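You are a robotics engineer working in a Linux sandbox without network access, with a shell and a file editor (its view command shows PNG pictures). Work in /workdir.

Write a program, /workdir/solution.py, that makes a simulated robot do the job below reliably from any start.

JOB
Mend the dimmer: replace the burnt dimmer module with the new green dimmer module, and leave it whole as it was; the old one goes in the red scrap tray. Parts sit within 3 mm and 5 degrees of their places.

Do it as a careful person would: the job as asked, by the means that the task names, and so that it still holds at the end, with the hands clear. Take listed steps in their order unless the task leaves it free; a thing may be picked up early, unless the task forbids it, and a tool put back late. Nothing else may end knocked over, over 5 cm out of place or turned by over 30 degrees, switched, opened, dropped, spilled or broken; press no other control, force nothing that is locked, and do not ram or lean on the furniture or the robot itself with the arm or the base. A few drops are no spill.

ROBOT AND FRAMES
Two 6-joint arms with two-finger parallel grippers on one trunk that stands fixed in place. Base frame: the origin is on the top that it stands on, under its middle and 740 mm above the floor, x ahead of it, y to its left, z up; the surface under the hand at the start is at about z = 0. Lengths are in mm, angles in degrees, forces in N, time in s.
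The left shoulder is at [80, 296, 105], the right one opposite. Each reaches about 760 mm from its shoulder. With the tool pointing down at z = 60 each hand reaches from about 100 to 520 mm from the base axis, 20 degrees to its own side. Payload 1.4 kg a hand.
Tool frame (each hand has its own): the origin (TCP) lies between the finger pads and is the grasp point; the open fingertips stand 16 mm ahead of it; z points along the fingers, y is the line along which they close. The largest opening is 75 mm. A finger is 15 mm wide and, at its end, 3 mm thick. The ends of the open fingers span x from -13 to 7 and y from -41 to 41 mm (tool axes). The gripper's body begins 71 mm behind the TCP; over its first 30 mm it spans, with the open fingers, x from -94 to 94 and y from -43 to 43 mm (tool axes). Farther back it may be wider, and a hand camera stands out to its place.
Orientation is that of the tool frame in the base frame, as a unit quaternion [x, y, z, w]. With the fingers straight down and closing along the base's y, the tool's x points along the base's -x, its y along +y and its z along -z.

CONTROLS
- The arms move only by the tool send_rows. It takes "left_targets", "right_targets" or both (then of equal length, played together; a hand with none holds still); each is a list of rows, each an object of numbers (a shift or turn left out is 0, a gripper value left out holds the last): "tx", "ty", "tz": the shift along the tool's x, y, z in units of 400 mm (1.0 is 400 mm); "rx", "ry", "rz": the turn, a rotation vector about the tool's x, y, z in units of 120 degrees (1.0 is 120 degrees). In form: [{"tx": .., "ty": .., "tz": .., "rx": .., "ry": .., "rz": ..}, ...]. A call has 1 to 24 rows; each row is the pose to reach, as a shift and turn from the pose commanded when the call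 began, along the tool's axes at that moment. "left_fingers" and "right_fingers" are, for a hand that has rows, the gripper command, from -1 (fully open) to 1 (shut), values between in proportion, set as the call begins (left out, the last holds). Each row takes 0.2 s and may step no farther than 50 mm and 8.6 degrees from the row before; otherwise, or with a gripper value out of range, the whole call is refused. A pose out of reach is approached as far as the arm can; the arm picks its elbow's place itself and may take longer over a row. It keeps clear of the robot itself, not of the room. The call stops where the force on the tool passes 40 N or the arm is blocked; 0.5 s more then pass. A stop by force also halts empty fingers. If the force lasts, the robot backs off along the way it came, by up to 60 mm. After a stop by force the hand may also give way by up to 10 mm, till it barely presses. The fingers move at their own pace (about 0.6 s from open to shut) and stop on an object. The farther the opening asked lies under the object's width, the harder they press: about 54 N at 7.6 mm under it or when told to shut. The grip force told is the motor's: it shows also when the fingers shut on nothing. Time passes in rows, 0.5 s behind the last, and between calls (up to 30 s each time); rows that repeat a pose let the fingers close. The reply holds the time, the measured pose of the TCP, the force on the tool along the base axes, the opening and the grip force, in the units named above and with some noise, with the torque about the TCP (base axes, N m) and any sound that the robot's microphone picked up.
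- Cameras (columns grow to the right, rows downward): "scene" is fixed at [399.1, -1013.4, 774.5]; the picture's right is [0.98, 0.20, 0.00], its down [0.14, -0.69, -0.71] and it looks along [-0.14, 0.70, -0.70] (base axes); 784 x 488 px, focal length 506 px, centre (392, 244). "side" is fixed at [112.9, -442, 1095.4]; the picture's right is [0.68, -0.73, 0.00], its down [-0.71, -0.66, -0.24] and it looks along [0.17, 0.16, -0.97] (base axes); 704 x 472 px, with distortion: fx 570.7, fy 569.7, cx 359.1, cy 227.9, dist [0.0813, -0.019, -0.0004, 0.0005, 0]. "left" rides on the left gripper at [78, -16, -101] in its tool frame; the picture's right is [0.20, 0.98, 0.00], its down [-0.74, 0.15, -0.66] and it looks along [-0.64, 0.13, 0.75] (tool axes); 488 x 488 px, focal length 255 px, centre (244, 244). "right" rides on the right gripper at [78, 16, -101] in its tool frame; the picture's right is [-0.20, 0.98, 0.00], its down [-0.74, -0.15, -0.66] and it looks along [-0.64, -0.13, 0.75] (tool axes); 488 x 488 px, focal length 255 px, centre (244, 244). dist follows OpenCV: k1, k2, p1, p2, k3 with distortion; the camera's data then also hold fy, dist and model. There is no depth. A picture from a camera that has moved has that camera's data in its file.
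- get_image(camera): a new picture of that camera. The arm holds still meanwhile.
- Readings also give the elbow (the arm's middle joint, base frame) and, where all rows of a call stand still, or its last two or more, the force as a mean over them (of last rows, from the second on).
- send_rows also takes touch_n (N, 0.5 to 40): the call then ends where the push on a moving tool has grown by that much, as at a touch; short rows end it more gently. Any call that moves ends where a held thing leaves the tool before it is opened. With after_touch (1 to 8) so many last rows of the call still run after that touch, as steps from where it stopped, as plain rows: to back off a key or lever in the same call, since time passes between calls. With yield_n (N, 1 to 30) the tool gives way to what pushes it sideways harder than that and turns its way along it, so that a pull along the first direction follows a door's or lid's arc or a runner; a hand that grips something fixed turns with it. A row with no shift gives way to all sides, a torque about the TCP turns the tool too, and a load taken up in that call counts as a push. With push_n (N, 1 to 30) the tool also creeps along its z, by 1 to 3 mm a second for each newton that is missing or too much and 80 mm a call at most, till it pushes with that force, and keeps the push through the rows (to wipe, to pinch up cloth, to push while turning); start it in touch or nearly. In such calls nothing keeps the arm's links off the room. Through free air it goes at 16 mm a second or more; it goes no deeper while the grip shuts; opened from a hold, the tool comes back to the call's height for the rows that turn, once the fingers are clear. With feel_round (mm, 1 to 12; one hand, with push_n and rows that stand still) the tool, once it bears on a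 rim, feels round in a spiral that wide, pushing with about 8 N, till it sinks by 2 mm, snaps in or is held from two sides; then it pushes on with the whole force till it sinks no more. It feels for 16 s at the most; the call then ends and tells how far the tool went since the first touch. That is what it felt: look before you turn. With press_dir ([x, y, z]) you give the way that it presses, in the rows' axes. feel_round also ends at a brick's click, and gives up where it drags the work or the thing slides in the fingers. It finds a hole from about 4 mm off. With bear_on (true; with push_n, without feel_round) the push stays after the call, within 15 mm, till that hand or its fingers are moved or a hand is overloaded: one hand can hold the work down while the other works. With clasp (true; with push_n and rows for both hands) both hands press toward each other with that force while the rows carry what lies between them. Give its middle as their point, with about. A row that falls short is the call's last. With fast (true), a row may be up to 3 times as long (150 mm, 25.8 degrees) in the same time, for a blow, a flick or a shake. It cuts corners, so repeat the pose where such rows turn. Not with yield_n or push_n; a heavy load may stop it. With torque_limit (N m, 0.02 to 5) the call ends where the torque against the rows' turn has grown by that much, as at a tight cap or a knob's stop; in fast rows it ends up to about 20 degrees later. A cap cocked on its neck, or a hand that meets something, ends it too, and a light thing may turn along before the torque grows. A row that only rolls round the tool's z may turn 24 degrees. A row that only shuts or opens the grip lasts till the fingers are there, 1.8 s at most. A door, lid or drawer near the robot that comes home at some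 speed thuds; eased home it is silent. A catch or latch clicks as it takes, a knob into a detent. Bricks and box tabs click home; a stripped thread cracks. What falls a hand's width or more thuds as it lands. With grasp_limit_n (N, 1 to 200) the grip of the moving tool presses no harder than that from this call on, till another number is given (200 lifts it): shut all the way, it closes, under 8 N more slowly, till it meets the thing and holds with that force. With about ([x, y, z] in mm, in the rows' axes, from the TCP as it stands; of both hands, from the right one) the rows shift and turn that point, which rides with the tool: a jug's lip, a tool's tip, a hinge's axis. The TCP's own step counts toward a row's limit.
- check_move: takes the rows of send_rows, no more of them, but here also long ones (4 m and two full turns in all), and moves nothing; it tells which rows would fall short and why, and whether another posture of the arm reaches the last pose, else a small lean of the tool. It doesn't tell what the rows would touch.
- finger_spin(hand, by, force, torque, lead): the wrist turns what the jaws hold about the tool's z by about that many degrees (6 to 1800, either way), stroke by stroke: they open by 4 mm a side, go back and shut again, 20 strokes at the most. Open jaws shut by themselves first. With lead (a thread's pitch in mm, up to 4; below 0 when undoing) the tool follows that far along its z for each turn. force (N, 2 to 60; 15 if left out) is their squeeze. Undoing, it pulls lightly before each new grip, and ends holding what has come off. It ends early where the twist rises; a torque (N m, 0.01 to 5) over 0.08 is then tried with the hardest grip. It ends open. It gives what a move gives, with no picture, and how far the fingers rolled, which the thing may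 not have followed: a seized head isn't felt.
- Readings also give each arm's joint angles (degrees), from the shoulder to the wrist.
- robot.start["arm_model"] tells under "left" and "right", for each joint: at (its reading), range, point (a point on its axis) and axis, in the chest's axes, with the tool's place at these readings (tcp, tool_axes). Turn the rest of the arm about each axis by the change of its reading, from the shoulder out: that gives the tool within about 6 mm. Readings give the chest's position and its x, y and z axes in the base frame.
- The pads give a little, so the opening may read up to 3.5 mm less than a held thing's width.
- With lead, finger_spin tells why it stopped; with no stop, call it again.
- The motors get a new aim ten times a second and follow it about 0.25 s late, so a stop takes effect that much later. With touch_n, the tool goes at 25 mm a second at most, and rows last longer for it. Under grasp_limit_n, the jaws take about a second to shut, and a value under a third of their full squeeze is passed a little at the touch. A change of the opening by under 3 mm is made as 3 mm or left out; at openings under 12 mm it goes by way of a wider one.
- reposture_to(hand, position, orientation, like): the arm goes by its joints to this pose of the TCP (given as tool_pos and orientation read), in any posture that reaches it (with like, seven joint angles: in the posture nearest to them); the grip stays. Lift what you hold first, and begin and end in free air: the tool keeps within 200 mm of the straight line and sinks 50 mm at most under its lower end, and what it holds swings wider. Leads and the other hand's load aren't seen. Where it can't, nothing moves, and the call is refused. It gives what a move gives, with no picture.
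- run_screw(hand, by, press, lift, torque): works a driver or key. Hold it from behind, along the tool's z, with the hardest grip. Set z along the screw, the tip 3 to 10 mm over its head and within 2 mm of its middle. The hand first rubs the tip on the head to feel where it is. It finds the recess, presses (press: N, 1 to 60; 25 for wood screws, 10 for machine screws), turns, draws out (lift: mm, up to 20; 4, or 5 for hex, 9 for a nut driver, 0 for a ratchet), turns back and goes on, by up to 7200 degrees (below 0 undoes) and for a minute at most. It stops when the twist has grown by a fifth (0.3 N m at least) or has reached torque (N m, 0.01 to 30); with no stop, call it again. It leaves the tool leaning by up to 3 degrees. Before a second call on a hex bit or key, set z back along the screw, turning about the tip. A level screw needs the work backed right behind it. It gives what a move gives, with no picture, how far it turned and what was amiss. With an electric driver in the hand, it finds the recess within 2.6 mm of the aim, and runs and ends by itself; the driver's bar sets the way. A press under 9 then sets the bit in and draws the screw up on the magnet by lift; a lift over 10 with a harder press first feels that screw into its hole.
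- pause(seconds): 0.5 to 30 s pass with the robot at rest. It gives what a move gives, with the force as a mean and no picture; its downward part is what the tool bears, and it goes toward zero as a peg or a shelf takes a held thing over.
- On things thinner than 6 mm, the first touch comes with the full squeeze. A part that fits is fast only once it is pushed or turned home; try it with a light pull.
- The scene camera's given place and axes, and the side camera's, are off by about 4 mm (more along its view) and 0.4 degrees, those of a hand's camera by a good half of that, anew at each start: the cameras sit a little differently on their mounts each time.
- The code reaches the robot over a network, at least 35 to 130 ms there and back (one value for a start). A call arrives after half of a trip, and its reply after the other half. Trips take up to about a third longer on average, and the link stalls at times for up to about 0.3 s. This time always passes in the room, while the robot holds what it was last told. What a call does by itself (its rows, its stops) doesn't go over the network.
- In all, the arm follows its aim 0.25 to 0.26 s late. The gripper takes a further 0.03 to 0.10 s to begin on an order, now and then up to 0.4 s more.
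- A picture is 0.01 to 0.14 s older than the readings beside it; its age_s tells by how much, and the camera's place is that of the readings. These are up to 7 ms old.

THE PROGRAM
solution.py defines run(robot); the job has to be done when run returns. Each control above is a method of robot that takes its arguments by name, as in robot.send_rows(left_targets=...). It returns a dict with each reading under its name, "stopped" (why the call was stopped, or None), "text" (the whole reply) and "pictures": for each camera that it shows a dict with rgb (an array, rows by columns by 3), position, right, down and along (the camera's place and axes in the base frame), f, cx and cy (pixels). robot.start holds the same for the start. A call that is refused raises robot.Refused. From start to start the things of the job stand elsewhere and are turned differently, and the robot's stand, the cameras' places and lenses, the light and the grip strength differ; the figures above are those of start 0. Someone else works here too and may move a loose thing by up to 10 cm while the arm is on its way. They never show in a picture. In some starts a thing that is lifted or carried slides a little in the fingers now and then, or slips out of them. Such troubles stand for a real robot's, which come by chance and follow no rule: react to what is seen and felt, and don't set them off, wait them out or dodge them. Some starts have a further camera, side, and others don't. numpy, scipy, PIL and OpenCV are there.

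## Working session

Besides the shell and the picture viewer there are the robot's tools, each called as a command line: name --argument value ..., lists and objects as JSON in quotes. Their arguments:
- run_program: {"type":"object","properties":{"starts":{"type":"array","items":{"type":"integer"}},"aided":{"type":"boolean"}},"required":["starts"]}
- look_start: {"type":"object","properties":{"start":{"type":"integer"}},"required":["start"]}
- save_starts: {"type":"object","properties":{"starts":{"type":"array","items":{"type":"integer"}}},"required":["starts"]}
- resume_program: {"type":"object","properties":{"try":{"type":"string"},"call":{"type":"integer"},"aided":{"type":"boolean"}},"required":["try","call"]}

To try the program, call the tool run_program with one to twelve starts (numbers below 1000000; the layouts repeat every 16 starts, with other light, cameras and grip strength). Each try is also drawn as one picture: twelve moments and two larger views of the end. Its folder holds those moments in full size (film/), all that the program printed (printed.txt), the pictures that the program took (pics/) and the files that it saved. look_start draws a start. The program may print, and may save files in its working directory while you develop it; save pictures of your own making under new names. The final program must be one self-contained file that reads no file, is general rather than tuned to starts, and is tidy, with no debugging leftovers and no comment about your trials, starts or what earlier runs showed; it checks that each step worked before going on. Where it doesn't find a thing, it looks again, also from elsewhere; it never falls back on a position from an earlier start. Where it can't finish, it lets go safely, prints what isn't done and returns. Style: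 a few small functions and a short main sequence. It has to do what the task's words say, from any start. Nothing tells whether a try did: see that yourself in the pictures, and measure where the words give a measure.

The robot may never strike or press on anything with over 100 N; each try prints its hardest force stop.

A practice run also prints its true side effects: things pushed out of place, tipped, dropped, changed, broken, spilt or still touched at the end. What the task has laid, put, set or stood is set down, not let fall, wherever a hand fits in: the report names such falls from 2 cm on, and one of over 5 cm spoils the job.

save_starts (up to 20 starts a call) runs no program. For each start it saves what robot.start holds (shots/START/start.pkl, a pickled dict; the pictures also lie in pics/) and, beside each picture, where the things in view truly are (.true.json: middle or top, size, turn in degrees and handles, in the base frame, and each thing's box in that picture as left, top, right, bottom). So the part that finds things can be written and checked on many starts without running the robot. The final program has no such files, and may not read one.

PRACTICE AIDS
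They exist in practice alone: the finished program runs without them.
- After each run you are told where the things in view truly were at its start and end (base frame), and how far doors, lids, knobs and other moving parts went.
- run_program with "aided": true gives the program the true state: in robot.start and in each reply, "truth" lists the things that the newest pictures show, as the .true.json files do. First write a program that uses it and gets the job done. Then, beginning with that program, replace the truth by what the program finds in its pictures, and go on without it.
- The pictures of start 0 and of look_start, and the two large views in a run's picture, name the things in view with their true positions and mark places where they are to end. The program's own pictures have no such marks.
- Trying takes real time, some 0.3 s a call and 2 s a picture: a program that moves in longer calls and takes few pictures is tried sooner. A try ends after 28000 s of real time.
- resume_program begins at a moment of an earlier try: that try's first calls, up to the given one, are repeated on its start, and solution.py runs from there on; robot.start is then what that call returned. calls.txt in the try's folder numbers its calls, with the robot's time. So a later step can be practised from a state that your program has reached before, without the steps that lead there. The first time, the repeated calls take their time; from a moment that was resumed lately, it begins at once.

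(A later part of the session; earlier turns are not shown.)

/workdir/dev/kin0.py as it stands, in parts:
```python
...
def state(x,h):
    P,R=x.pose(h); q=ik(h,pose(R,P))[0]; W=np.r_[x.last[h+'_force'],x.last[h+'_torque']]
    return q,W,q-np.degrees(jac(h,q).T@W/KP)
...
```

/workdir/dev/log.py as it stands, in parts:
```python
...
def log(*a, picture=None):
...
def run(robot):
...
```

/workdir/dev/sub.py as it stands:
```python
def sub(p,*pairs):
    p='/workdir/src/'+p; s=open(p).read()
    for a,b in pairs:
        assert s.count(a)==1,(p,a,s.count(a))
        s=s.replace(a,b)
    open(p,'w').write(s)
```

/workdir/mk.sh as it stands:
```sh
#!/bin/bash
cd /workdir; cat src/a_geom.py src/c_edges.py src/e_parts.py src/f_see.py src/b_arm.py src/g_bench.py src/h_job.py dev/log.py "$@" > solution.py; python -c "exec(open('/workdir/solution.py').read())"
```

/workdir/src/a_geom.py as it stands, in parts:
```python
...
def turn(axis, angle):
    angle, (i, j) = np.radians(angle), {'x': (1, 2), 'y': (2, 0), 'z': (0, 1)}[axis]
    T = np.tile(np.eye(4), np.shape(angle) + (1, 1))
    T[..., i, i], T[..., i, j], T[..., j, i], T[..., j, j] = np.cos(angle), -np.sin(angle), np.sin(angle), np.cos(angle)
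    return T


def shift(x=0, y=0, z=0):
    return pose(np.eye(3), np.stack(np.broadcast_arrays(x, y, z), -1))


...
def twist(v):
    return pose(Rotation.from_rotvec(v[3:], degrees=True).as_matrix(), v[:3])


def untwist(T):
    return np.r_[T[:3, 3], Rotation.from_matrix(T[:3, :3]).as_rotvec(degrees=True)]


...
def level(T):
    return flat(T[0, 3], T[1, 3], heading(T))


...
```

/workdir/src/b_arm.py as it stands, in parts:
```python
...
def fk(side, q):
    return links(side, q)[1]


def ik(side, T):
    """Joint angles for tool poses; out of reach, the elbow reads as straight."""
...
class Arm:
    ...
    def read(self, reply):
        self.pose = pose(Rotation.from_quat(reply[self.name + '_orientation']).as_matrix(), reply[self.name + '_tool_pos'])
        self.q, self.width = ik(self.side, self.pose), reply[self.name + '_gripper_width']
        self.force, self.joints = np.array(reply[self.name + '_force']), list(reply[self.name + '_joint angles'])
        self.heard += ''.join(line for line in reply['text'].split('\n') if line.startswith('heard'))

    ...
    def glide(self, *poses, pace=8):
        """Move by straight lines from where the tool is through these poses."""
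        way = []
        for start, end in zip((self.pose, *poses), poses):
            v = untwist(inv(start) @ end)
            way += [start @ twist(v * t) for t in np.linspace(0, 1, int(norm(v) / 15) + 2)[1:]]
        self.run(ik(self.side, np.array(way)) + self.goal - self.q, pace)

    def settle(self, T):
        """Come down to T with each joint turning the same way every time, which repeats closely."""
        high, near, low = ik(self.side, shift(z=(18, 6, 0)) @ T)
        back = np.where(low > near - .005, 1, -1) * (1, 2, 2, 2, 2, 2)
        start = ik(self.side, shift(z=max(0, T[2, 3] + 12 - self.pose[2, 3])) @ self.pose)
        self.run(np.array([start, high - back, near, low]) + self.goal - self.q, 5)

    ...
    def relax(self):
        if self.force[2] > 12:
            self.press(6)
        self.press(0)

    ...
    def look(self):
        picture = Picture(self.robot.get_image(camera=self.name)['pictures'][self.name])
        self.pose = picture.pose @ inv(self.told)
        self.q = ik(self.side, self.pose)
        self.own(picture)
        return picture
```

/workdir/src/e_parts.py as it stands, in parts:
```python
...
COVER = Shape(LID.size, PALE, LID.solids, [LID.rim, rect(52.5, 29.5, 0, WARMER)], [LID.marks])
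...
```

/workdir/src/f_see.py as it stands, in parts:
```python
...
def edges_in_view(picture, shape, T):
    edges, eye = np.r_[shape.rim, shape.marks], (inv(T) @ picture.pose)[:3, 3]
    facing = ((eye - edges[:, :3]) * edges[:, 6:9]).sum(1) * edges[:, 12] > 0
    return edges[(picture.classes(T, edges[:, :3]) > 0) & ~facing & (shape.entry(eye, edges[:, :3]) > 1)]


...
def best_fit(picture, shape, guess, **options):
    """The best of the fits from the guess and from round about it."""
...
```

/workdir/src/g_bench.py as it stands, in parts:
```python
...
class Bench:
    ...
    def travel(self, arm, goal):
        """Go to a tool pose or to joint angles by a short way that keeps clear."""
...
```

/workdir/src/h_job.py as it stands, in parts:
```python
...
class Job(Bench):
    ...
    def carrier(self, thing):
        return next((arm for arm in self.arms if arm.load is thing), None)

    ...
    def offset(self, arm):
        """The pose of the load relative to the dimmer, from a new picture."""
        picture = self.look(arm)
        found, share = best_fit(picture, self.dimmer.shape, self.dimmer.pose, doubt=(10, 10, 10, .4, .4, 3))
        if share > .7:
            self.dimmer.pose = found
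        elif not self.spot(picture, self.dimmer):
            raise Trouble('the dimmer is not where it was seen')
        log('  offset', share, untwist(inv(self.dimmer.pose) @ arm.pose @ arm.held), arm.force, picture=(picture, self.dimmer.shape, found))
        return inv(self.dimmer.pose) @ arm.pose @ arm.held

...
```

```bash
cd /workdir/runs/034_start9; cat log.txt | cut -c1-200; ls pics
```

```text
calibrated 0.9 
calibrated 0.91 
choose cover [(20, 'left'), (60, 'left'), (40, 'left'), (25, 'left'), (9, 'left')] 
  travel right spread 20 least 31.44 ends 31.44 
  travel left spread 20 least 35.46 ends 35.46 
  spot cover 1.0 [363.82 301.94   1.08  -1.33  -1.99 119.  ] [p0]
      true: base [200 -38   6] y-50 t0 | green module [200 -38  24] y-50 t0 | cover [359 301  13] y-60 t0 | knob [269  37   9] y-89 t0 | burnt module [212 200  24] y56 t0
  spot cover 1.0 [363.8  301.06   1.7   -1.65  -2.25 119.18] [p1]
      true: base [200 -38   6] y-50 t0 | green module [200 -38  24] y-50 t0 | cover [359 301  13] y-60 t0 | knob [269  37   9] y-89 t0
  descend miss [ 1.06 -1.5   2.7   0.04  0.44 -0.14] 
take cover left 58.0 [ 2.58 -1.69  2.91  0.82  0.44 -0.12] 
  held cover 0.85 [  -0.63    0.39   18.42    0.92   -0.33 -179.92] 
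STEP held  call 19 t 328.3
  travel left spread 12 least 33.86 ends 37.46 
  travel right spread 20 least 34.66 ends 34.66 
  travel right spread 20 least 34.57 ends 34.57 
  travel left spread 20 least 22.0 ends 22.0 
  held cover 0.7 [ -0.76   0.53  18.49  -0.94   0.43 179.95] 
  spot dimmer 1.0 [197.62 -49.34   2.25   0.35   0.27 129.59] [p2]
      true: base [200 -38   6] y-50 t0 | green module [200 -38  24] y-50 t0 | cover [211 -32  71] y-45 t3 | knob [269  37   9] y-89 t0 | burnt module [212 200  24] y56 t0
  travel left spread 20 least 18.0 ends 18.0 
STEP above  call 30 t 355.6
  held cover 0.84 [  -0.65    0.21   18.34    0.71    0.33 -179.87] 
  offset 1.0 [-1.29 -1.38 27.37  0.28  0.07 -0.25] [ 0.  -0.4  0.3] [p3]
      true: base [200 -38   6] y-50 t0 | green module [200 -38  24] y-50 t0 | cover [202 -39  36] y-50 t3 | knob [269  37   9] y-89 t0 | burnt module [212 200  24] y56 t0
  held cover 0.84 [  -0.69    0.34   18.38    0.85   -0.14 -179.92] 
  offset 1.0 [ 0.36  0.68 28.61 -0.42 -0.15 -0.26] [ 0.2 -0.2  0.2] [p4]
      true: base [200 -38   6] y-50 t0 | green module [200 -38  24] y-50 t0 | cover [200 -40  38] y-50 t3 | knob [269  37   9] y-89 t0 | burnt module [212 200  24] y56 t0
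  held cover 0.8 [  -0.67    0.24   18.37    0.76    0.19 -179.86] 
  offset 1.0 [ 0.48 -0.66 30.03  0.19  0.24  0.  ] [0.4 0.  0.2] [p5]
      true: base [200 -38   6] y-50 t0 | green module [200 -38  24] y-50 t0 | cover [201 -39  39] y-50 t3 | knob [269  37   9] y-89 t0 | burnt module [212 200  24] y56 t0
  held cover 0.81 [  -0.7     0.26   18.37    0.78    0.09 -179.89] 
  offset 1.0 [-0.76  1.39 30.34 -0.08  0.06  0.03] [-0.3 -0.5  0.5] [p6]
      true: base [200 -38   6] y-50 t0 | green module [200 -38  24] y-50 t0 | cover [200 -41  39] y-50 t3 | knob [269  37   9] y-89 t0 | burnt module [212 200  24] y56 t0
  held cover 0.84 [  -0.7     0.29   18.39    0.78   -0.02 -179.91] 
  offset 1.0 [ 1.42 -1.23 26.66 -0.2  -0.52 -0.2 ] [ 0.5  0.  -0.7] [p7]
      true: base [200 -38   6] y-50 t0 | green module [200 -38  24] y-50 t0 | cover [201 -38  36] y-50 t3 | knob [269  37   9] y-89 t0 | burnt module [212 200  24] y56 t0
  held cover 0.82 [  -0.66    0.24   18.35    0.75    0.21 -179.89] 
  offset 1.0 [-1.29  1.04 30.21  0.35  0.37  0.16] [-0.6  0.1  0.5] [p8]
      true: base [200 -38   6] y-50 t0 | green module [200 -38  24] y-50 t0 | cover [201 -41  39] y-49 t2 | knob [269  37   9] y-89 t0 | burnt module [212 200  24] y56 t0
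  held cover 0.82 [  -0.69    0.24   18.37    0.74    0.09 -179.86] 
  offset 1.0 [-1.   -0.79 24.5   0.14  0.56 -0.02] [ 1.5 -3.3 12.3] [p9]
      true: base [200 -38   6] y-50 t0 | green module [200 -38  24] y-50 t0 | cover [202 -39  33] y-50 t2 | knob [269  37   9] y-89 t0 | burnt module [212 200  24] y56 t0
STEP down  call 45 t 393.2
press 5 [-1.8  2.6  4.1]  
  held cover 0.85 [  -0.71    0.26   18.37    0.76    0.1  -179.89] 
  offset 1.0 [-0.97 -0.8  24.5   0.    0.19 -0.05] [-1.8  2.6  4.1] [p10]
      true: base [200 -38   6] y-50 t0 | green module [200 -38  24] y-50 t0 | cover [202 -39  33] y-50 t3 | knob [269  37   9] y-89 t0 | burnt module [212 200  24] y56 t0
press 10 [-0.4  0.9 12. ]  
  held cover 0.85 [  -0.7     0.25   18.37    0.73    0.15 -179.89] 
  offset 1.0 [-0.99 -0.82 24.32 -0.    0.12 -0.1 ] [-0.4  0.9 12. ] [p11]
      true: base [200 -38   6] y-50 t0 | green module [200 -38  24] y-50 t0 | cover [202 -39  33] y-50 t3 | knob [269  37   9] y-89 t0 | burnt module [212 200  24] y56 t0
press 15 [-1.   1.2 17.4]  
  held cover 0.84 [  -0.69    0.36   18.39    0.75   -0.21 -179.96] 
  offset 1.0 [-0.92 -1.06 24.22 -0.33 -0.13 -0.01] [-1.   1.2 17.4] [p12]
      true: base [200 -38   6] y-50 t0 | green module [200 -38  24] y-50 t0 | cover [202 -39  33] y-50 t3 | knob [269  37   9] y-89 t0 | burnt module [212 200  24] y56 t0
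press 20 [-1.7  0.4 22.2]  
  held cover 0.85 [  -0.72    0.39   18.41    0.8    -0.32 -179.97] 
  offset 1.0 [-0.92 -1.2  24.13 -0.43 -0.19  0.06] [-1.7  0.4 22.2] [p13]
      true: base [200 -38   6] y-50 t0 | green module [200 -38  24] y-50 t0 | cover [202 -39  33] y-50 t3 | knob [269  37   9] y-89 t0 | burnt module [212 200  24] y56 t0
press 25 [-0.2 -1.1 26.7]  
  held cover 0.83 [  -0.69    0.38   18.39    0.75   -0.32 -179.96] 
  offset 1.0 [-0.9  -1.16 24.   -0.5  -0.41  0.03] [-0.2 -1.1 26.7] [p14]
      true: base [200 -38   6] y-50 t0 | green module [200 -38  24] y-50 t0 | cover [202 -39  33] y-50 t3 | knob [269  37   9] y-89 t0 | burnt module [212 200  24] y56 t0
press 30 [ 0.5  0.3 30.8]  
  held cover 0.83 [  -0.68    0.34   18.38    0.71   -0.13 -179.96] 
  offset 1.0 [-1.09 -1.07 23.13 -0.61 -1.24  0.  ] [ 0.5  0.3 30.8] [p15]
      true: base [200 -38   6] y-50 t0 | green module [200 -38  24] y-50 t0 | cover [202 -39  33] y-50 t3 | knob [269  37   9] y-89 t0 | burnt module [212 200  24] y56 t0
173_right.json
173_right.png
174_left.json
174_left.png
175_right.json
175_right.png
180_left.json
180_left.png
182_right.json
182_right.png
188_left.json
188_left.png
190_left.json
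190_left.png
194_left.json
194_left.png
200_right.json
200_right.png
201_scene.json
201_scene.png
205_left.json
205_left.png
208_left.json
208_left.png
211_left.json
211_left.png
213_left.json
213_left.png
215_left.json
215_left.png
217_left.json
217_left.png
220_left.json
220_left.png
223_left.json
223_left.png
225_left.json
225_left.png
227_left.json
227_left.png
229_left.json
229_left.png
231_left.json
231_left.png
233_left.json
233_left.png
235_left.json
235_left.png
```

```bash
cd /workdir; python - <<'EOF'
import cv2, numpy as np
d='runs/034_start9/pics/'
ims=[cv2.imread(d+n) for n in ('200_right.png','208_left.png','211_left.png','223_left.png')]
ims=[cv2.resize(i,None,fx=1.5,fy=1.5,interpolation=cv2.INTER_CUBIC) for i in ims]
cv2.imwrite('v/m.png',np.vstack([np.hstack(ims[:2]),np.hstack(ims[2:])]))
EOF
```

```text
(no output)
```

View /workdir/v/m.png

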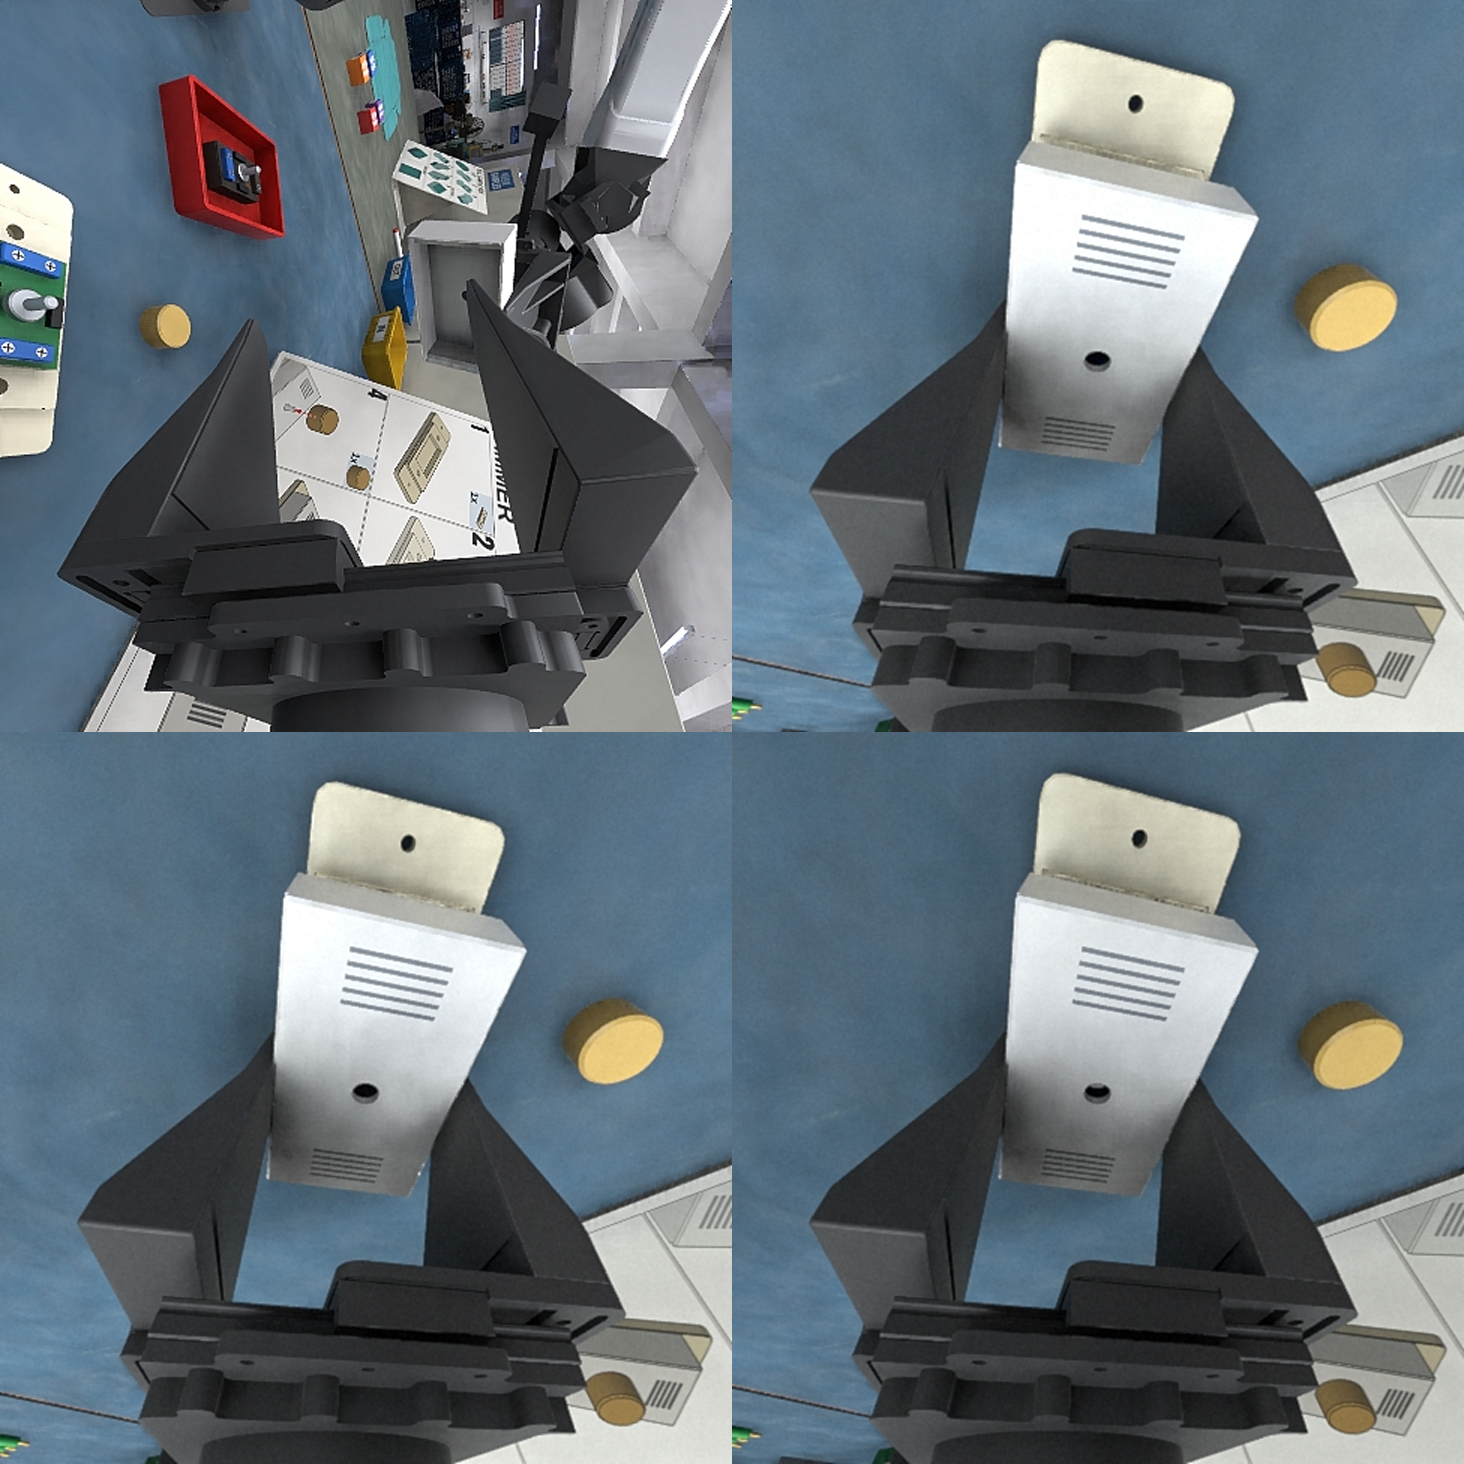

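```bash
cd /workdir; tail -3 runs/034_start9/calls.txt | cut -c1-150; sed -n 168,174p runs/034_start9/calls.txt | cut -c1-150; ls runs/034_start9/*.txt
cat > res.sh <<'EOF'
#!/bin/bash
# res.sh RUN CALL [extra.py] : build a solution that resumes from a snapshot
cd /workdir; echo "STATE = '$(cat runs/$1/state$2.txt)'" > /tmp/state.py; shift 2; ./mk.sh /tmp/state.py "$@"
EOF
chmod +x res.sh
cat > dev/e24.py <<'EOF'

def main(robot):
    job = Job(robot); arm = job.carrier(job.cover); d = job.dimmer
    tool = inv(level(d.pose)) @ arm.pose
    for x, y in ((0, 0), (-70, 0), (-100, 0), (0, 70), (0, -70), (70, 0)):
        view = level(d.pose) @ tool
        view = level(view) @ shift(-x, y) @ inv(level(view)) @ view
        job.travel(arm, view); p = job.look(arm)
        found, share = best_fit(p, d.shape, d.pose, reaches=(12, 8, 6, 4, 3, 2, 2), doubt=(10, 10, 10, 5, 5, 5))
        log('view', x, y, share, len(edges_in_view(p, d.shape, found)), found[:3, 3], np.degrees(found[:2, 2]), 'cover up', np.degrees((arm.pose @ arm.held)[:2, 2]), picture=(p, d.shape, found))
    job.travel(arm, level(d.pose) @ tool)
    T = d.pose @ shift(z=36) @ inv(arm.held); rng = np.random.default_rng(0)
    for k in range(14):
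        W = T @ shift(*rng.normal(size=3) * (k > 4))
        before = arm.goal - arm.q
        arm.settle(W)
        log('settle', (arm.pose - W)[:3, 3], 'q err', arm.q - ik(arm.side, W), 'goal-q', arm.goal - arm.q, 'drag', arm.drag)
EOF
./res.sh 034_start9 30 dev/e24.py
```

```text
196 401.5 s get_image
197 403.2 s send_rows
198 403.3 s get_image
168 348.9 s send_rows
169 353.7 s send_rows
170 353.8 s get_image
171 355.6 s send_rows
172 359.6 s send_rows
173 359.6 s get_image
174 364.7 s send_rows
runs/034_start9/calls.txt
runs/034_start9/log.txt
runs/034_start9/printed.txt
runs/034_start9/state19.txt
runs/034_start9/state30.txt
runs/034_start9/state45.txt
```

resume_program --try "034_start9" --call 171 --aided true

```text
start 9: the program crashed; ended at 367 s after 12 calls; force stops 0; side effects: dim cover is still touched; picture: runs/035_start9/film.png
truly, at the start (base frame, mm): dimmer base middle [207.0, -42.0, 6.0], turned -50.0 degrees; green dimmer module middle [289.0, -404.0, 20.0], turned -138.0 degrees; dimmer cover middle [207.0, -42.0, 21.0], turned -50.0 degrees; dimmer knob middle [207.0, -42.0, 43.0], turned -50.0 degrees; red scrap tray top [211.0, 200.0, 4.0], turned -125.0 degrees; scrap tray middle [211.0, 200.0, 15.0], turned -125.0 degrees; leaflet middle [495.0, -50.0, 133.0], turned -90.0 degrees; masking tape middle [648.0, 290.0, 13.0], turned -6.0 degrees; bench bin middle [668.0, 470.0, 30.0], turned -92.0 degrees; bench bin middle [668.0, -530.0, 30.0], turned -88.0 degrees
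truly, at the end (base frame, mm): dimmer base middle [200.0, -38.0, 6.0], turned -50.0 degrees; green dimmer module middle [200.0, -38.0, 24.0], turned -50.0 degrees; dimmer cover middle [254.0, 6.0, 68.0], turned -50.0 degrees; dimmer knob middle [269.0, 37.0, 9.0], turned -89.0 degrees; burnt dimmer module middle [212.0, 200.0, 24.0], turned 56.0 degrees; red scrap tray top [211.0, 200.0, 4.0], turned -125.0 degrees; scrap tray middle [211.0, 200.0, 15.0], turned -125.0 degrees; leaflet middle [495.0, -50.0, 133.0], turned -90.0 degrees
calls 42 clock 366.7
Traceback (most recent call last):
  File "solution.py", line 1169, in run
    with _cl.redirect_stdout(buf): main(Spy(robot))
                                   ~~~~^^^^^^^^^^^^
  File "solution.py", line 1185, in main
    job.travel(arm, view); p = job.look(arm)
    ~~~~~~~~~~^^^^^^^^^^^
  File "solution.py", line 631, in travel
    arm.run(route[1:], 24 if arm.load else 32)
    ~~~~~~~^^^^^^^^^^^^^^^^^^^^^^^^^^^^^^^^^^^
  File "solution.py", line 419, in run
    raise Trouble(f'the {self.name} arm cannot reach there')
<run_path>.Trouble: the left arm cannot reach there
```

```bash
cd /workdir; cat runs/035_start9/log.txt | cut -c1-220
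```

```text
  travel left spread 20 least 16.93 ends 16.93 
  held cover 0.73 [  -0.69    0.32   18.42    0.92   -0.23 -179.87] 
view 0 0 1.0 47 [196.98 -49.86   2.43] [ 0.33 -0.33] cover up [ 1.03 -0.4 ] [p0]
      true: base [200 -38   6] y-50 t0 | green module [200 -38  24] y-50 t0 | cover [201 -39  68] y-50 t4 | knob [269  37   9] y-89 t0 | burnt module [212 200  24] y56 t0
  travel left spread 20 least 15.4 ends 15.4 
  held cover 0.83 [  -0.68    0.38   18.42    0.94   -0.44 -179.89] 
view -70 0 0 0 [197.62 -49.34   2.25] [0.35 0.08] cover up [ 0.45 -0.23] [p1]
      true: base [200 -38   6] y-50 t0 | green module [200 -38  24] y-50 t0 | cover [159  16  69] y-50 t3 | knob [269  37   9] y-89 t0 | burnt module [212 200  24] y56 t0
  travel left spread 20 least 15.56 ends 15.56 
  held cover 0.89 [  -0.67    0.42   18.46    0.89   -0.6  -179.91] 
view -100 0 0.91 66 [195.85 -51.56   9.37] [-0.89  2.75] cover up [ 0.37 -0.31] [p2]
      true: base [200 -38   6] y-50 t0 | green module [200 -38  24] y-50 t0 | cover [138  38  68] y-50 t3 | knob [269  37   9] y-89 t0 | burnt module [212 200  24] y56 t0
  travel left spread 20 least 14.59 ends 14.59 
  held cover 0.77 [  -0.68    0.38   18.45    0.91   -0.51 -179.89] 
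view 0 70 0.94 263 [195.59 -51.32   6.6 ] [-0.7  1.9] cover up [ 0.48 -0.33] [p3]
      true: base [200 -38   6] y-50 t0 | green module [200 -38  24] y-50 t0 | cover [151 -83  67] y-50 t3 | knob [269  37   9] y-89 t0 | burnt module [212 200  24] y56 t0
  travel left spread 20 least 16.38 ends 16.38 
  held cover 0.93 [  -0.68    0.38   18.48    0.92   -0.18 -179.89] 
view 0 -70 0.89 397 [201.02 -47.29   4.51] [-1.1   1.37] cover up [ 0.7  -0.49] [p4]
      true: base [200 -38   6] y-50 t0 | green module [200 -38  24] y-50 t0 | cover [254   6  68] y-50 t4 | knob [269  37   9] y-89 t0 | burnt module [212 200  24] y56 t0
  travel left spread 20 least 14.4 ends 14.4 
```

```bash
cd /workdir; python - <<'EOF'
exec(open('dev/sub.py').read())
sub('h_job.py',("doubt=(10, 10, 10, .4, .4, 3)","doubt=(10, 10, 10, .03, .03, 3)"))
EOF
cat > dev/e24.py <<'EOF'

def tilt(x, y, z, rise, size):
    corner = size * (1, 1, 0)
    slope = np.degrees(np.array(rise) / 2 / corner[:2])
    return shift(*corner + (x, y, z)) @ turn('x', -slope[1]) @ turn('y', slope[0]) @ shift(*-corner)
def main(robot):
    job = Job(robot); arm = job.carrier(job.cover); d = job.dimmer
    tool = inv(level(d.pose)) @ arm.pose; seen = []
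    for y in (65, -65):
        view = level(d.pose) @ shift(0, y) @ tool
        job.travel(arm, view); p = job.look(arm)
        found, share = best_fit(p, d.shape, d.pose, reaches=(12, 8, 6, 4, 3, 2, 2), doubt=(10, 10, 10, 5, 5, 5)); seen.append(found)
        log('view', y, share, len(edges_in_view(p, d.shape, found)), found[:3, 3], np.degrees(found[:2, 2]), 'cover up', np.degrees((arm.pose @ arm.held)[:2, 2]), picture=(p, d.shape, found))
    d.pose = seen[0] @ twist(untwist(inv(seen[0]) @ seen[1]) / 2)
    job.travel(arm, level(d.pose) @ tool); job.offset(arm)
    log('STEP', 'above')
    T = d.pose @ shift(z=36) @ inv(arm.held); rng = np.random.default_rng(0)
    for k in range(14):
        W = T @ shift(*rng.normal(size=3) * (k > 4))
        arm.settle(W)
        log('settle', (arm.pose - W)[:3, 3], 'q err', arm.q - ik(arm.side, W), 'goal-q', arm.goal - arm.q, 'drag', arm.drag)
    for trial in range(3):
        hover = shift(z=25); gain = 1
        arm.settle(job.dimmer.pose @ hover @ inv(arm.held))
        for _ in range(8):
            miss = untwist(inv(job.offset(arm)) @ hover)
            if norm(miss[:2]) < .7 and abs(miss[5]) < 1: break
            arm.settle(arm.pose @ arm.held @ twist(miss * gain) @ inv(arm.held)); gain = .7
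        for name, T in (('in hole', shift(z=15)), ('tilt', tilt(1.5, 1.5, 13, (3, 2), COVER.size)), ('low', tilt(1.5, 1.5, 7, (3, 2), COVER.size)),
                        ('slide', tilt(-3, -3, 7, (3, 2), COVER.size)), ('flat', tilt(-4, -4, 5, (0, 0), COVER.size))):
            if name == 'in hole': ref = job.dimmer.pose
            arm.glide(ref @ T @ inv(arm.held), pace=3); log(name); job.offset(arm)
        arm.relax()
EOF
./res.sh 034_start9 30 dev/e24.py
```

```text
(no output)
```

resume_program --try "034_start9" --call 171 --aided true

```text
start 9: the program ran to its end; ended at 530 s after 81 calls; force stops 0; side effects: dim cover is still touched; picture: runs/036_start9/film.png
truly, at the start (base frame, mm): dimmer base middle [207.0, -42.0, 6.0], turned -50.0 degrees; green dimmer module middle [289.0, -404.0, 20.0], turned -138.0 degrees; dimmer cover middle [207.0, -42.0, 21.0], turned -50.0 degrees; dimmer knob middle [207.0, -42.0, 43.0], turned -50.0 degrees; red scrap tray top [211.0, 200.0, 4.0], turned -125.0 degrees; scrap tray middle [211.0, 200.0, 15.0], turned -125.0 degrees; leaflet middle [495.0, -50.0, 133.0], turned -90.0 degrees; masking tape middle [648.0, 290.0, 13.0], turned -6.0 degrees; bench bin middle [668.0, 470.0, 30.0], turned -92.0 degrees; bench bin middle [668.0, -530.0, 30.0], turned -88.0 degrees
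truly, at the end (base frame, mm): dimmer base middle [204.0, -39.0, 6.0], turned -50.0 degrees; green dimmer module middle [204.0, -39.0, 24.0], turned -50.0 degrees; dimmer cover middle [204.0, -39.0, 23.0], turned -50.0 degrees; dimmer knob middle [269.0, 37.0, 9.0], turned -89.0 degrees; burnt dimmer module middle [212.0, 200.0, 24.0], turned 56.0 degrees; red scrap tray top [211.0, 200.0, 4.0], turned -125.0 degrees; scrap tray middle [211.0, 200.0, 15.0], turned -125.0 degrees; leaflet middle [495.0, -50.0, 133.0], turned -90.0 degrees
calls 111 clock 529.8
```

```bash
cd /workdir; cat runs/036_start9/log.txt | sed 's/| green module[^|]*//; s/| knob.*//' | grep -v "held cover" | cut -c1-220
```

```text
  travel left spread 20 least 16.57 ends 16.57 
view 65 0.94 240 [195.49 -51.5    6.49] [-0.5  2.1] cover up [ 1.03 -0.08] [p0]
      true: base [200 -38   6] y-50 t0 | cover [153 -80  67] y-50 t3 
  travel left spread 20 least 15.73 ends 15.73 
view -65 0.89 414 [201.14 -47.39   4.56] [-1.09  1.44] cover up [ 0.67 -0.56] [p1]
      true: base [200 -38   6] y-50 t0 | cover [249   3  67] y-50 t4 
  travel left spread 20 least 8.85 ends 8.85 
  offset 1.0 [ 0.37 -1.28 55.97 -0.03 -2.66 -0.01] [-1.6  3.3 -1.1] [p2]
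      true: base [200 -38   6] y-50 t0 | cover [201 -38  67] y-50 t3 
STEP above  call 38 t 362.1
settle [ 2.04 -2.02 -0.21] q err [-0.03  0.43 -0.67  0.03  0.37  0.26] goal-q [-0.04 -0.3   0.    0.15 -0.19 -0.33] drag [ 0.22  0.75  0.7  -0.65  0.72  0.45] 
settle [-1.06  1.88 -1.11] q err [ 0.03 -0.51  1.05 -0.57 -0.1  -0.2 ] goal-q [-0.08  0.21 -1.05  0.71 -0.09 -0.13] drag [ 0.22  0.75  0.7  -0.65  0.72  0.45] 
settle [ 0.54 -2.22  0.99] q err [-0.14  0.3  -0.73  0.23  0.21 -0.11] goal-q [ 0.06 -0.09 -0.32  0.49 -0.3  -0.02] drag [ 0.22  0.75  0.7  -0.65  0.72  0.45] 
settle [0.64 0.98 0.29] q err [ 0.13 -0.1   0.1   0.05 -0.02  0.26] goal-q [-0.07  0.01 -0.42  0.43 -0.28 -0.27] drag [ 0.22  0.75  0.7  -0.65  0.72  0.45] 
settle [-0.26 -0.42 -1.01] q err [ 0.09  0.23 -0.08  0.   -0.25 -0.3 ] goal-q [-0.15 -0.21 -0.33  0.43 -0.03  0.03] drag [ 0.22  0.75  0.7  -0.65  0.72  0.45] 
settle [ 0.8  -0.12  0.05] q err [-0.09  0.06 -0.12  0.02  0.38  0.2 ] goal-q [-0.07 -0.27 -0.21  0.42 -0.4  -0.17] drag [ 0.22  0.75  0.7  -0.65  0.72  0.45] 
settle [-2.3   1.    1.48] q err [-0.17 -0.57  0.54 -0.07 -0.19 -0.05] goal-q [ 0.11  0.3  -0.75  0.48 -0.22 -0.12] drag [ 0.22  0.75  0.7  -0.65  0.72  0.45] 
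settle [ 1.13  0.16 -1.04] q err [ 0.17  0.31 -0.21  0.12 -0.01  0.04] goal-q [-0.06 -0.01 -0.53  0.37 -0.2  -0.16] drag [ 0.22  0.75  0.7  -0.65  0.72  0.45] 
settle [-0.75  0.61 -1.63] q err [ 0.03  0.06  0.33 -0.16 -0.17 -0.2 ] goal-q [-0.09 -0.07 -0.86  0.53 -0.03  0.04] drag [ 0.22  0.75  0.7  -0.65  0.72  0.45] 
settle [-0.09 -1.71  1.98] q err [-0.2  -0.05 -0.43  0.12  0.2  -0.03] goal-q [ 0.11 -0.01 -0.43  0.42 -0.24  0.07] drag [ 0.22  0.75  0.7  -0.65  0.72  0.45] 
settle [ 1.06 -0.11  0.81] q err [ 0.11  0.17 -0.44  0.32 -0.03  0.39] goal-q [ 0.   -0.18  0.01  0.09 -0.21 -0.32] drag [ 0.22  0.75  0.7  -0.65  0.72  0.45] 
settle [-1.18  0.04 -1.54] q err [-0.1  -0.04  0.43 -0.34 -0.01 -0.49] goal-q [ 0.1  -0.14 -0.41  0.43 -0.2   0.17] drag [ 0.22  0.75  0.7  -0.65  0.72  0.45] 
settle [ 1.42  0.89 -0.64] q err [ 0.24  0.11 -0.01  0.03 -0.1   0.52] goal-q [-0.14 -0.25 -0.41  0.4  -0.09 -0.35] drag [ 0.22  0.75  0.7  -0.65  0.72  0.45] 
settle [ 0.16 -1.03  0.92] q err [-0.07  0.24 -0.59  0.39  0.15 -0.3 ] goal-q [-0.07 -0.49  0.18  0.01 -0.24 -0.05] drag [ 0.22  0.75  0.7  -0.65  0.72  0.45] 
  offset 1.0 [ 0.71  1.49 26.04  0.33 -0.17 -0.32] [-0.1 -0.4  0. ] [p3]
      true: base [200 -38   6] y-50 t0 | cover [198 -39  37] y-50 t1 
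  offset 1.0 [ 0.21 -0.69 23.68 -0.17  0.46 -0.17] [0.1 0.4 0.3] [p4]
      true: base [200 -38   6] y-50 t0 | cover [200 -38  35] y-50 t1 
  offset 1.0 [ 0.4   0.42 25.13 -0.05  0.05 -0.14] [0.3 0.  0.3] [p5]
      true: base [200 -38   6] y-50 t0 | cover [199 -39  36] y-50 t1 
in hole 
  offset 1.0 [-1.11  0.06 15.05 -0.11 -0.44  0.06] [ 0.6 -0.8 -0.1] [p6]
      true: base [200 -38   6] y-50 t0 | cover [200 -39  26] y-50 t1 
tilt 
  offset 1.0 [ 1.23 -0.62 13.27 -2.04  2.12  0.13] [ 0.8 -2.   0.1] [p7]
      true: base [201 -38   6] y-49 t0 | cover [200 -38  24] y-49 t2 
low 
  offset 1.0 [ 0.2   0.11 11.98 -1.57  2.02 -0.46] [-0.2  1.   1.7] [p8]
      true: base [200 -38   6] y-49 t0 | cover [200 -38  23] y-50 t2 
slide 
  offset 1.0 [-0.23 -0.57 12.19 -2.12  0.87  0.08] [-2.1  0.7 -0.1] [p9]
      true: base [201 -38   6] y-50 t0 | cover [201 -38  23] y-50 t2 
flat 
  offset 1.0 [-0.25 -0.04 11.4   1.07  0.17 -0.1 ] [-3.7  2.7  4.9] [p10]
      true: base [202 -39   6] y-49 t0 | cover [203 -39  22] y-50 t1 
  offset 1.0 [-1.72 -5.22 22.56 -0.9   0.35  0.12] [ 0.3 -0.4  4.2] [p11]
      true: base [202 -39   6] y-49 t0 | cover [207 -37  34] y-50 t1 
  offset 1.0 [ 0.26  0.19 21.59  0.1  -0.18 -0.14] [-0.9 -0.4  0.1] [p12]
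      true: base [202 -39   6] y-49 t0 | cover [202 -39  33] y-50 t1 
in hole 
  offset 1.0 [-1.02  0.39 14.41  0.2  -0.29 -0.06] [ 0.7 -0.7  0.4] [p13]
      true: base [202 -39   6] y-49 t0 | cover [203 -40  25] y-50 t1 
tilt 
  offset 1.0 [ 0.56 -0.23 12.51 -2.45  1.96  0.02] [ 1.5 -2.3  0.4] [p14]
      true: base [204 -39   6] y-49 t0 | cover [203 -39  23] y-49 t2 
low 
  offset 1.0 [ 0.45 -0.04 11.59 -1.99  2.23 -0.34] [ 1.4 -2.5  2.4] [p15]
      true: base [204 -39   6] y-49 t1 | cover [203 -39  23] y-50 t2 
slide 
  offset 1.0 [ 0.13 -0.11 11.76 -1.67  1.4  -0.54] [-1.5  2.3 -0.4] [p16]
      true: base [204 -39   6] y-49 t0 | cover [203 -39  23] y-50 t2 
flat 
  offset 1.0 [-0.3  -0.25 11.42  1.13 -0.45 -0.53] [-2.4  2.9  1.6] [p17]
      true: base [204 -39   6] y-49 t0 | cover [204 -39  23] y-50 t2 
  offset 1.0 [-0.27 -2.44 20.52 -0.87  0.02  0.31] [-0.7 -0.9 -0.2] [p18]
      true: base [204 -39   6] y-49 t0 | cover [206 -38  32] y-49 t1 
  offset 1.0 [-1.09  0.5  24.9   0.33  0.06 -0.  ] [-0.3 -0.1 -0.1] [p19]
      true: base [204 -39   6] y-49 t0 | cover [204 -40  36] y-49 t1 
  offset 1.0 [-0.63 -0.83 24.4   0.29 -0.15  0.03] [-0.3 -0.7  0.1] [p20]
      true: base [204 -39   6] y-49 t0 | cover [205 -39  35] y-49 t1 
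  offset 1.0 [ 0.88  0.93 26.25 -0.18  0.32 -0.01] [-1.  -0.7  0.5] [p21]
      true: base [204 -39   6] y-49 t0 | cover [203 -39  37] y-49 t1 
  offset 1.0 [ 0.81 -0.95 23.62  0.29 -0.05  0.01] [-0.7 -0.6  0.9] [p22]
      true: base [204 -39   6] y-49 t0 | cover [204 -38  35] y-49 t1 
  offset 1.0 [-0.5   1.12 24.98 -0.02  0.12 -0.03] [ 0.  -0.4  0.2] [p23]
      true: base [204 -39   6] y-49 t0 | cover [203 -41  36] y-49 t1 
  offset 1.0 [-1.18 -1.14 24.79 -0.15 -0.42  0.11] [ 0.4 -1.4  0.3] [p24]
      true: base [204 -39   6] y-49 t0 | cover [206 -40  36] y-49 t1 
  offset 1.0 [ 0.13 -0.31 25.67 -0.06  0.03 -0.29] [-0.5  0.1 -0.1] [p25]
      true: base [204 -39   6] y-49 t0 | cover [204 -39  37] y-50 t1 
in hole 
  offset 1.0 [ 1.11 -0.34 13.99 -0.24  0.18  0.25] [-0.8 -1.3  0.5] [p26]
      true: base [204 -39   6] y-49 t0 | cover [203 -38  25] y-49 t1 
tilt 
  offset 1.0 [ 0.55 -0.85 13.73 -2.11  1.53  0.05] [ 0.2 -2.9  0. ] [p27]
      true: base [204 -39   6] y-49 t0 | cover [204 -39  25] y-49 t2 
low 
  offset 1.0 [ 0.44  0.08 11.08 -1.83  1.67  0.37] [ 2.  -2.4  2.5] [p28]
      true: base [204 -39   7] y-49 t1 | cover [203 -39  23] y-49 t2 
slide 
  offset 1.0 [-0.19 -0.55 11.67 -1.48  1.41  0.04] [-2.4  2.7  0.2] [p29]
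      true: base [204 -39   6] y-50 t0 | cover [204 -39  23] y-50 t1 
flat 
  offset 1.0 [-0.32 -0.11 11.51  1.05 -0.26 -0.  ] [-2.6  1.7  3.8] [p30]
      true: base [204 -39   6] y-50 t0 | cover [205 -39  23] y-50 t1 
```

```bash
cd /workdir; cat > dev/e25.py <<'EOF'

from scipy.optimize import nnls
def nudge(arm, T):
    sense = np.sign(arm.drag); W = np.array([1, 1, .25, .5, .5, 1])
    err = lambda U: np.r_[(U - T)[:3, 3], untwist(U @ inv(T))[3:]] * W
    base = err(fk(arm.side, arm.q))
    J = np.array([(err(fk(arm.side, arm.q + 1e-3 * s)) - base) / 1e-3 for s in np.diag(sense)]).T
    step = nnls(np.r_[J, .3 * np.eye(6)], np.r_[-base, np.zeros(6)])[0] * sense
    q0 = arm.q; arm.run([arm.goal + step], 2)
    log('   nudge', (arm.pose - T)[:3, 3], untwist(arm.pose @ inv(T))[3:], 'step', step, 'got', arm.q - q0)
def main(robot):
    job = Job(robot); arm = job.carrier(job.cover); d = job.dimmer
    T = d.pose @ shift(z=36) @ inv(arm.held); rng = np.random.default_rng(0)
    for k in range(8):
        W = T @ shift(*rng.normal(size=3))
        high, near, low = ik(arm.side, shift(z=(14, 6, 0)) @ W)
        sense = np.where(low > near - .005, 1, -1)
        arm.run([high - sense * (1, 2, 2, 2, 2, 2), low - sense * (.3, .7, .7, .7, .7, .5)], 5)
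        log('settle', (arm.pose - W)[:3, 3], 'q err', arm.q - ik(arm.side, W), 'drag', arm.drag)
        for _ in range(4): nudge(arm, W)
        for z in (-2, -4): nudge(arm, shift(z=z) @ W)
EOF
./res.sh 036_start9 38 dev/e25.py
```

```text
(no output)
```

resume_program --try "036_start9" --call 179 --aided true

```text
start 9: the program ran to its end; ended at 455 s after 58 calls; force stops 0; side effects: dim cover is still touched; picture: runs/037_start9/film.png
truly, at the start (base frame, mm): dimmer base middle [207.0, -42.0, 6.0], turned -50.0 degrees; green dimmer module middle [289.0, -404.0, 20.0], turned -138.0 degrees; dimmer cover middle [207.0, -42.0, 21.0], turned -50.0 degrees; dimmer knob middle [207.0, -42.0, 43.0], turned -50.0 degrees; red scrap tray top [211.0, 200.0, 4.0], turned -125.0 degrees; scrap tray middle [211.0, 200.0, 15.0], turned -125.0 degrees; leaflet middle [495.0, -50.0, 133.0], turned -90.0 degrees; masking tape middle [648.0, 290.0, 13.0], turned -6.0 degrees; bench bin middle [668.0, 470.0, 30.0], turned -92.0 degrees; bench bin middle [668.0, -530.0, 30.0], turned -88.0 degrees
truly, at the end (base frame, mm): dimmer base middle [200.0, -38.0, 6.0], turned -50.0 degrees; green dimmer module middle [200.0, -38.0, 24.0], turned -50.0 degrees; dimmer cover middle [199.0, -38.0, 43.0], turned -50.0 degrees; dimmer knob middle [269.0, 37.0, 9.0], turned -89.0 degrees; burnt dimmer module middle [212.0, 200.0, 24.0], turned 56.0 degrees; red scrap tray top [211.0, 200.0, 4.0], turned -125.0 degrees; scrap tray middle [211.0, 200.0, 15.0], turned -125.0 degrees; leaflet middle [495.0, -50.0, 133.0], turned -90.0 degrees
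calls 96 clock 454.7
```

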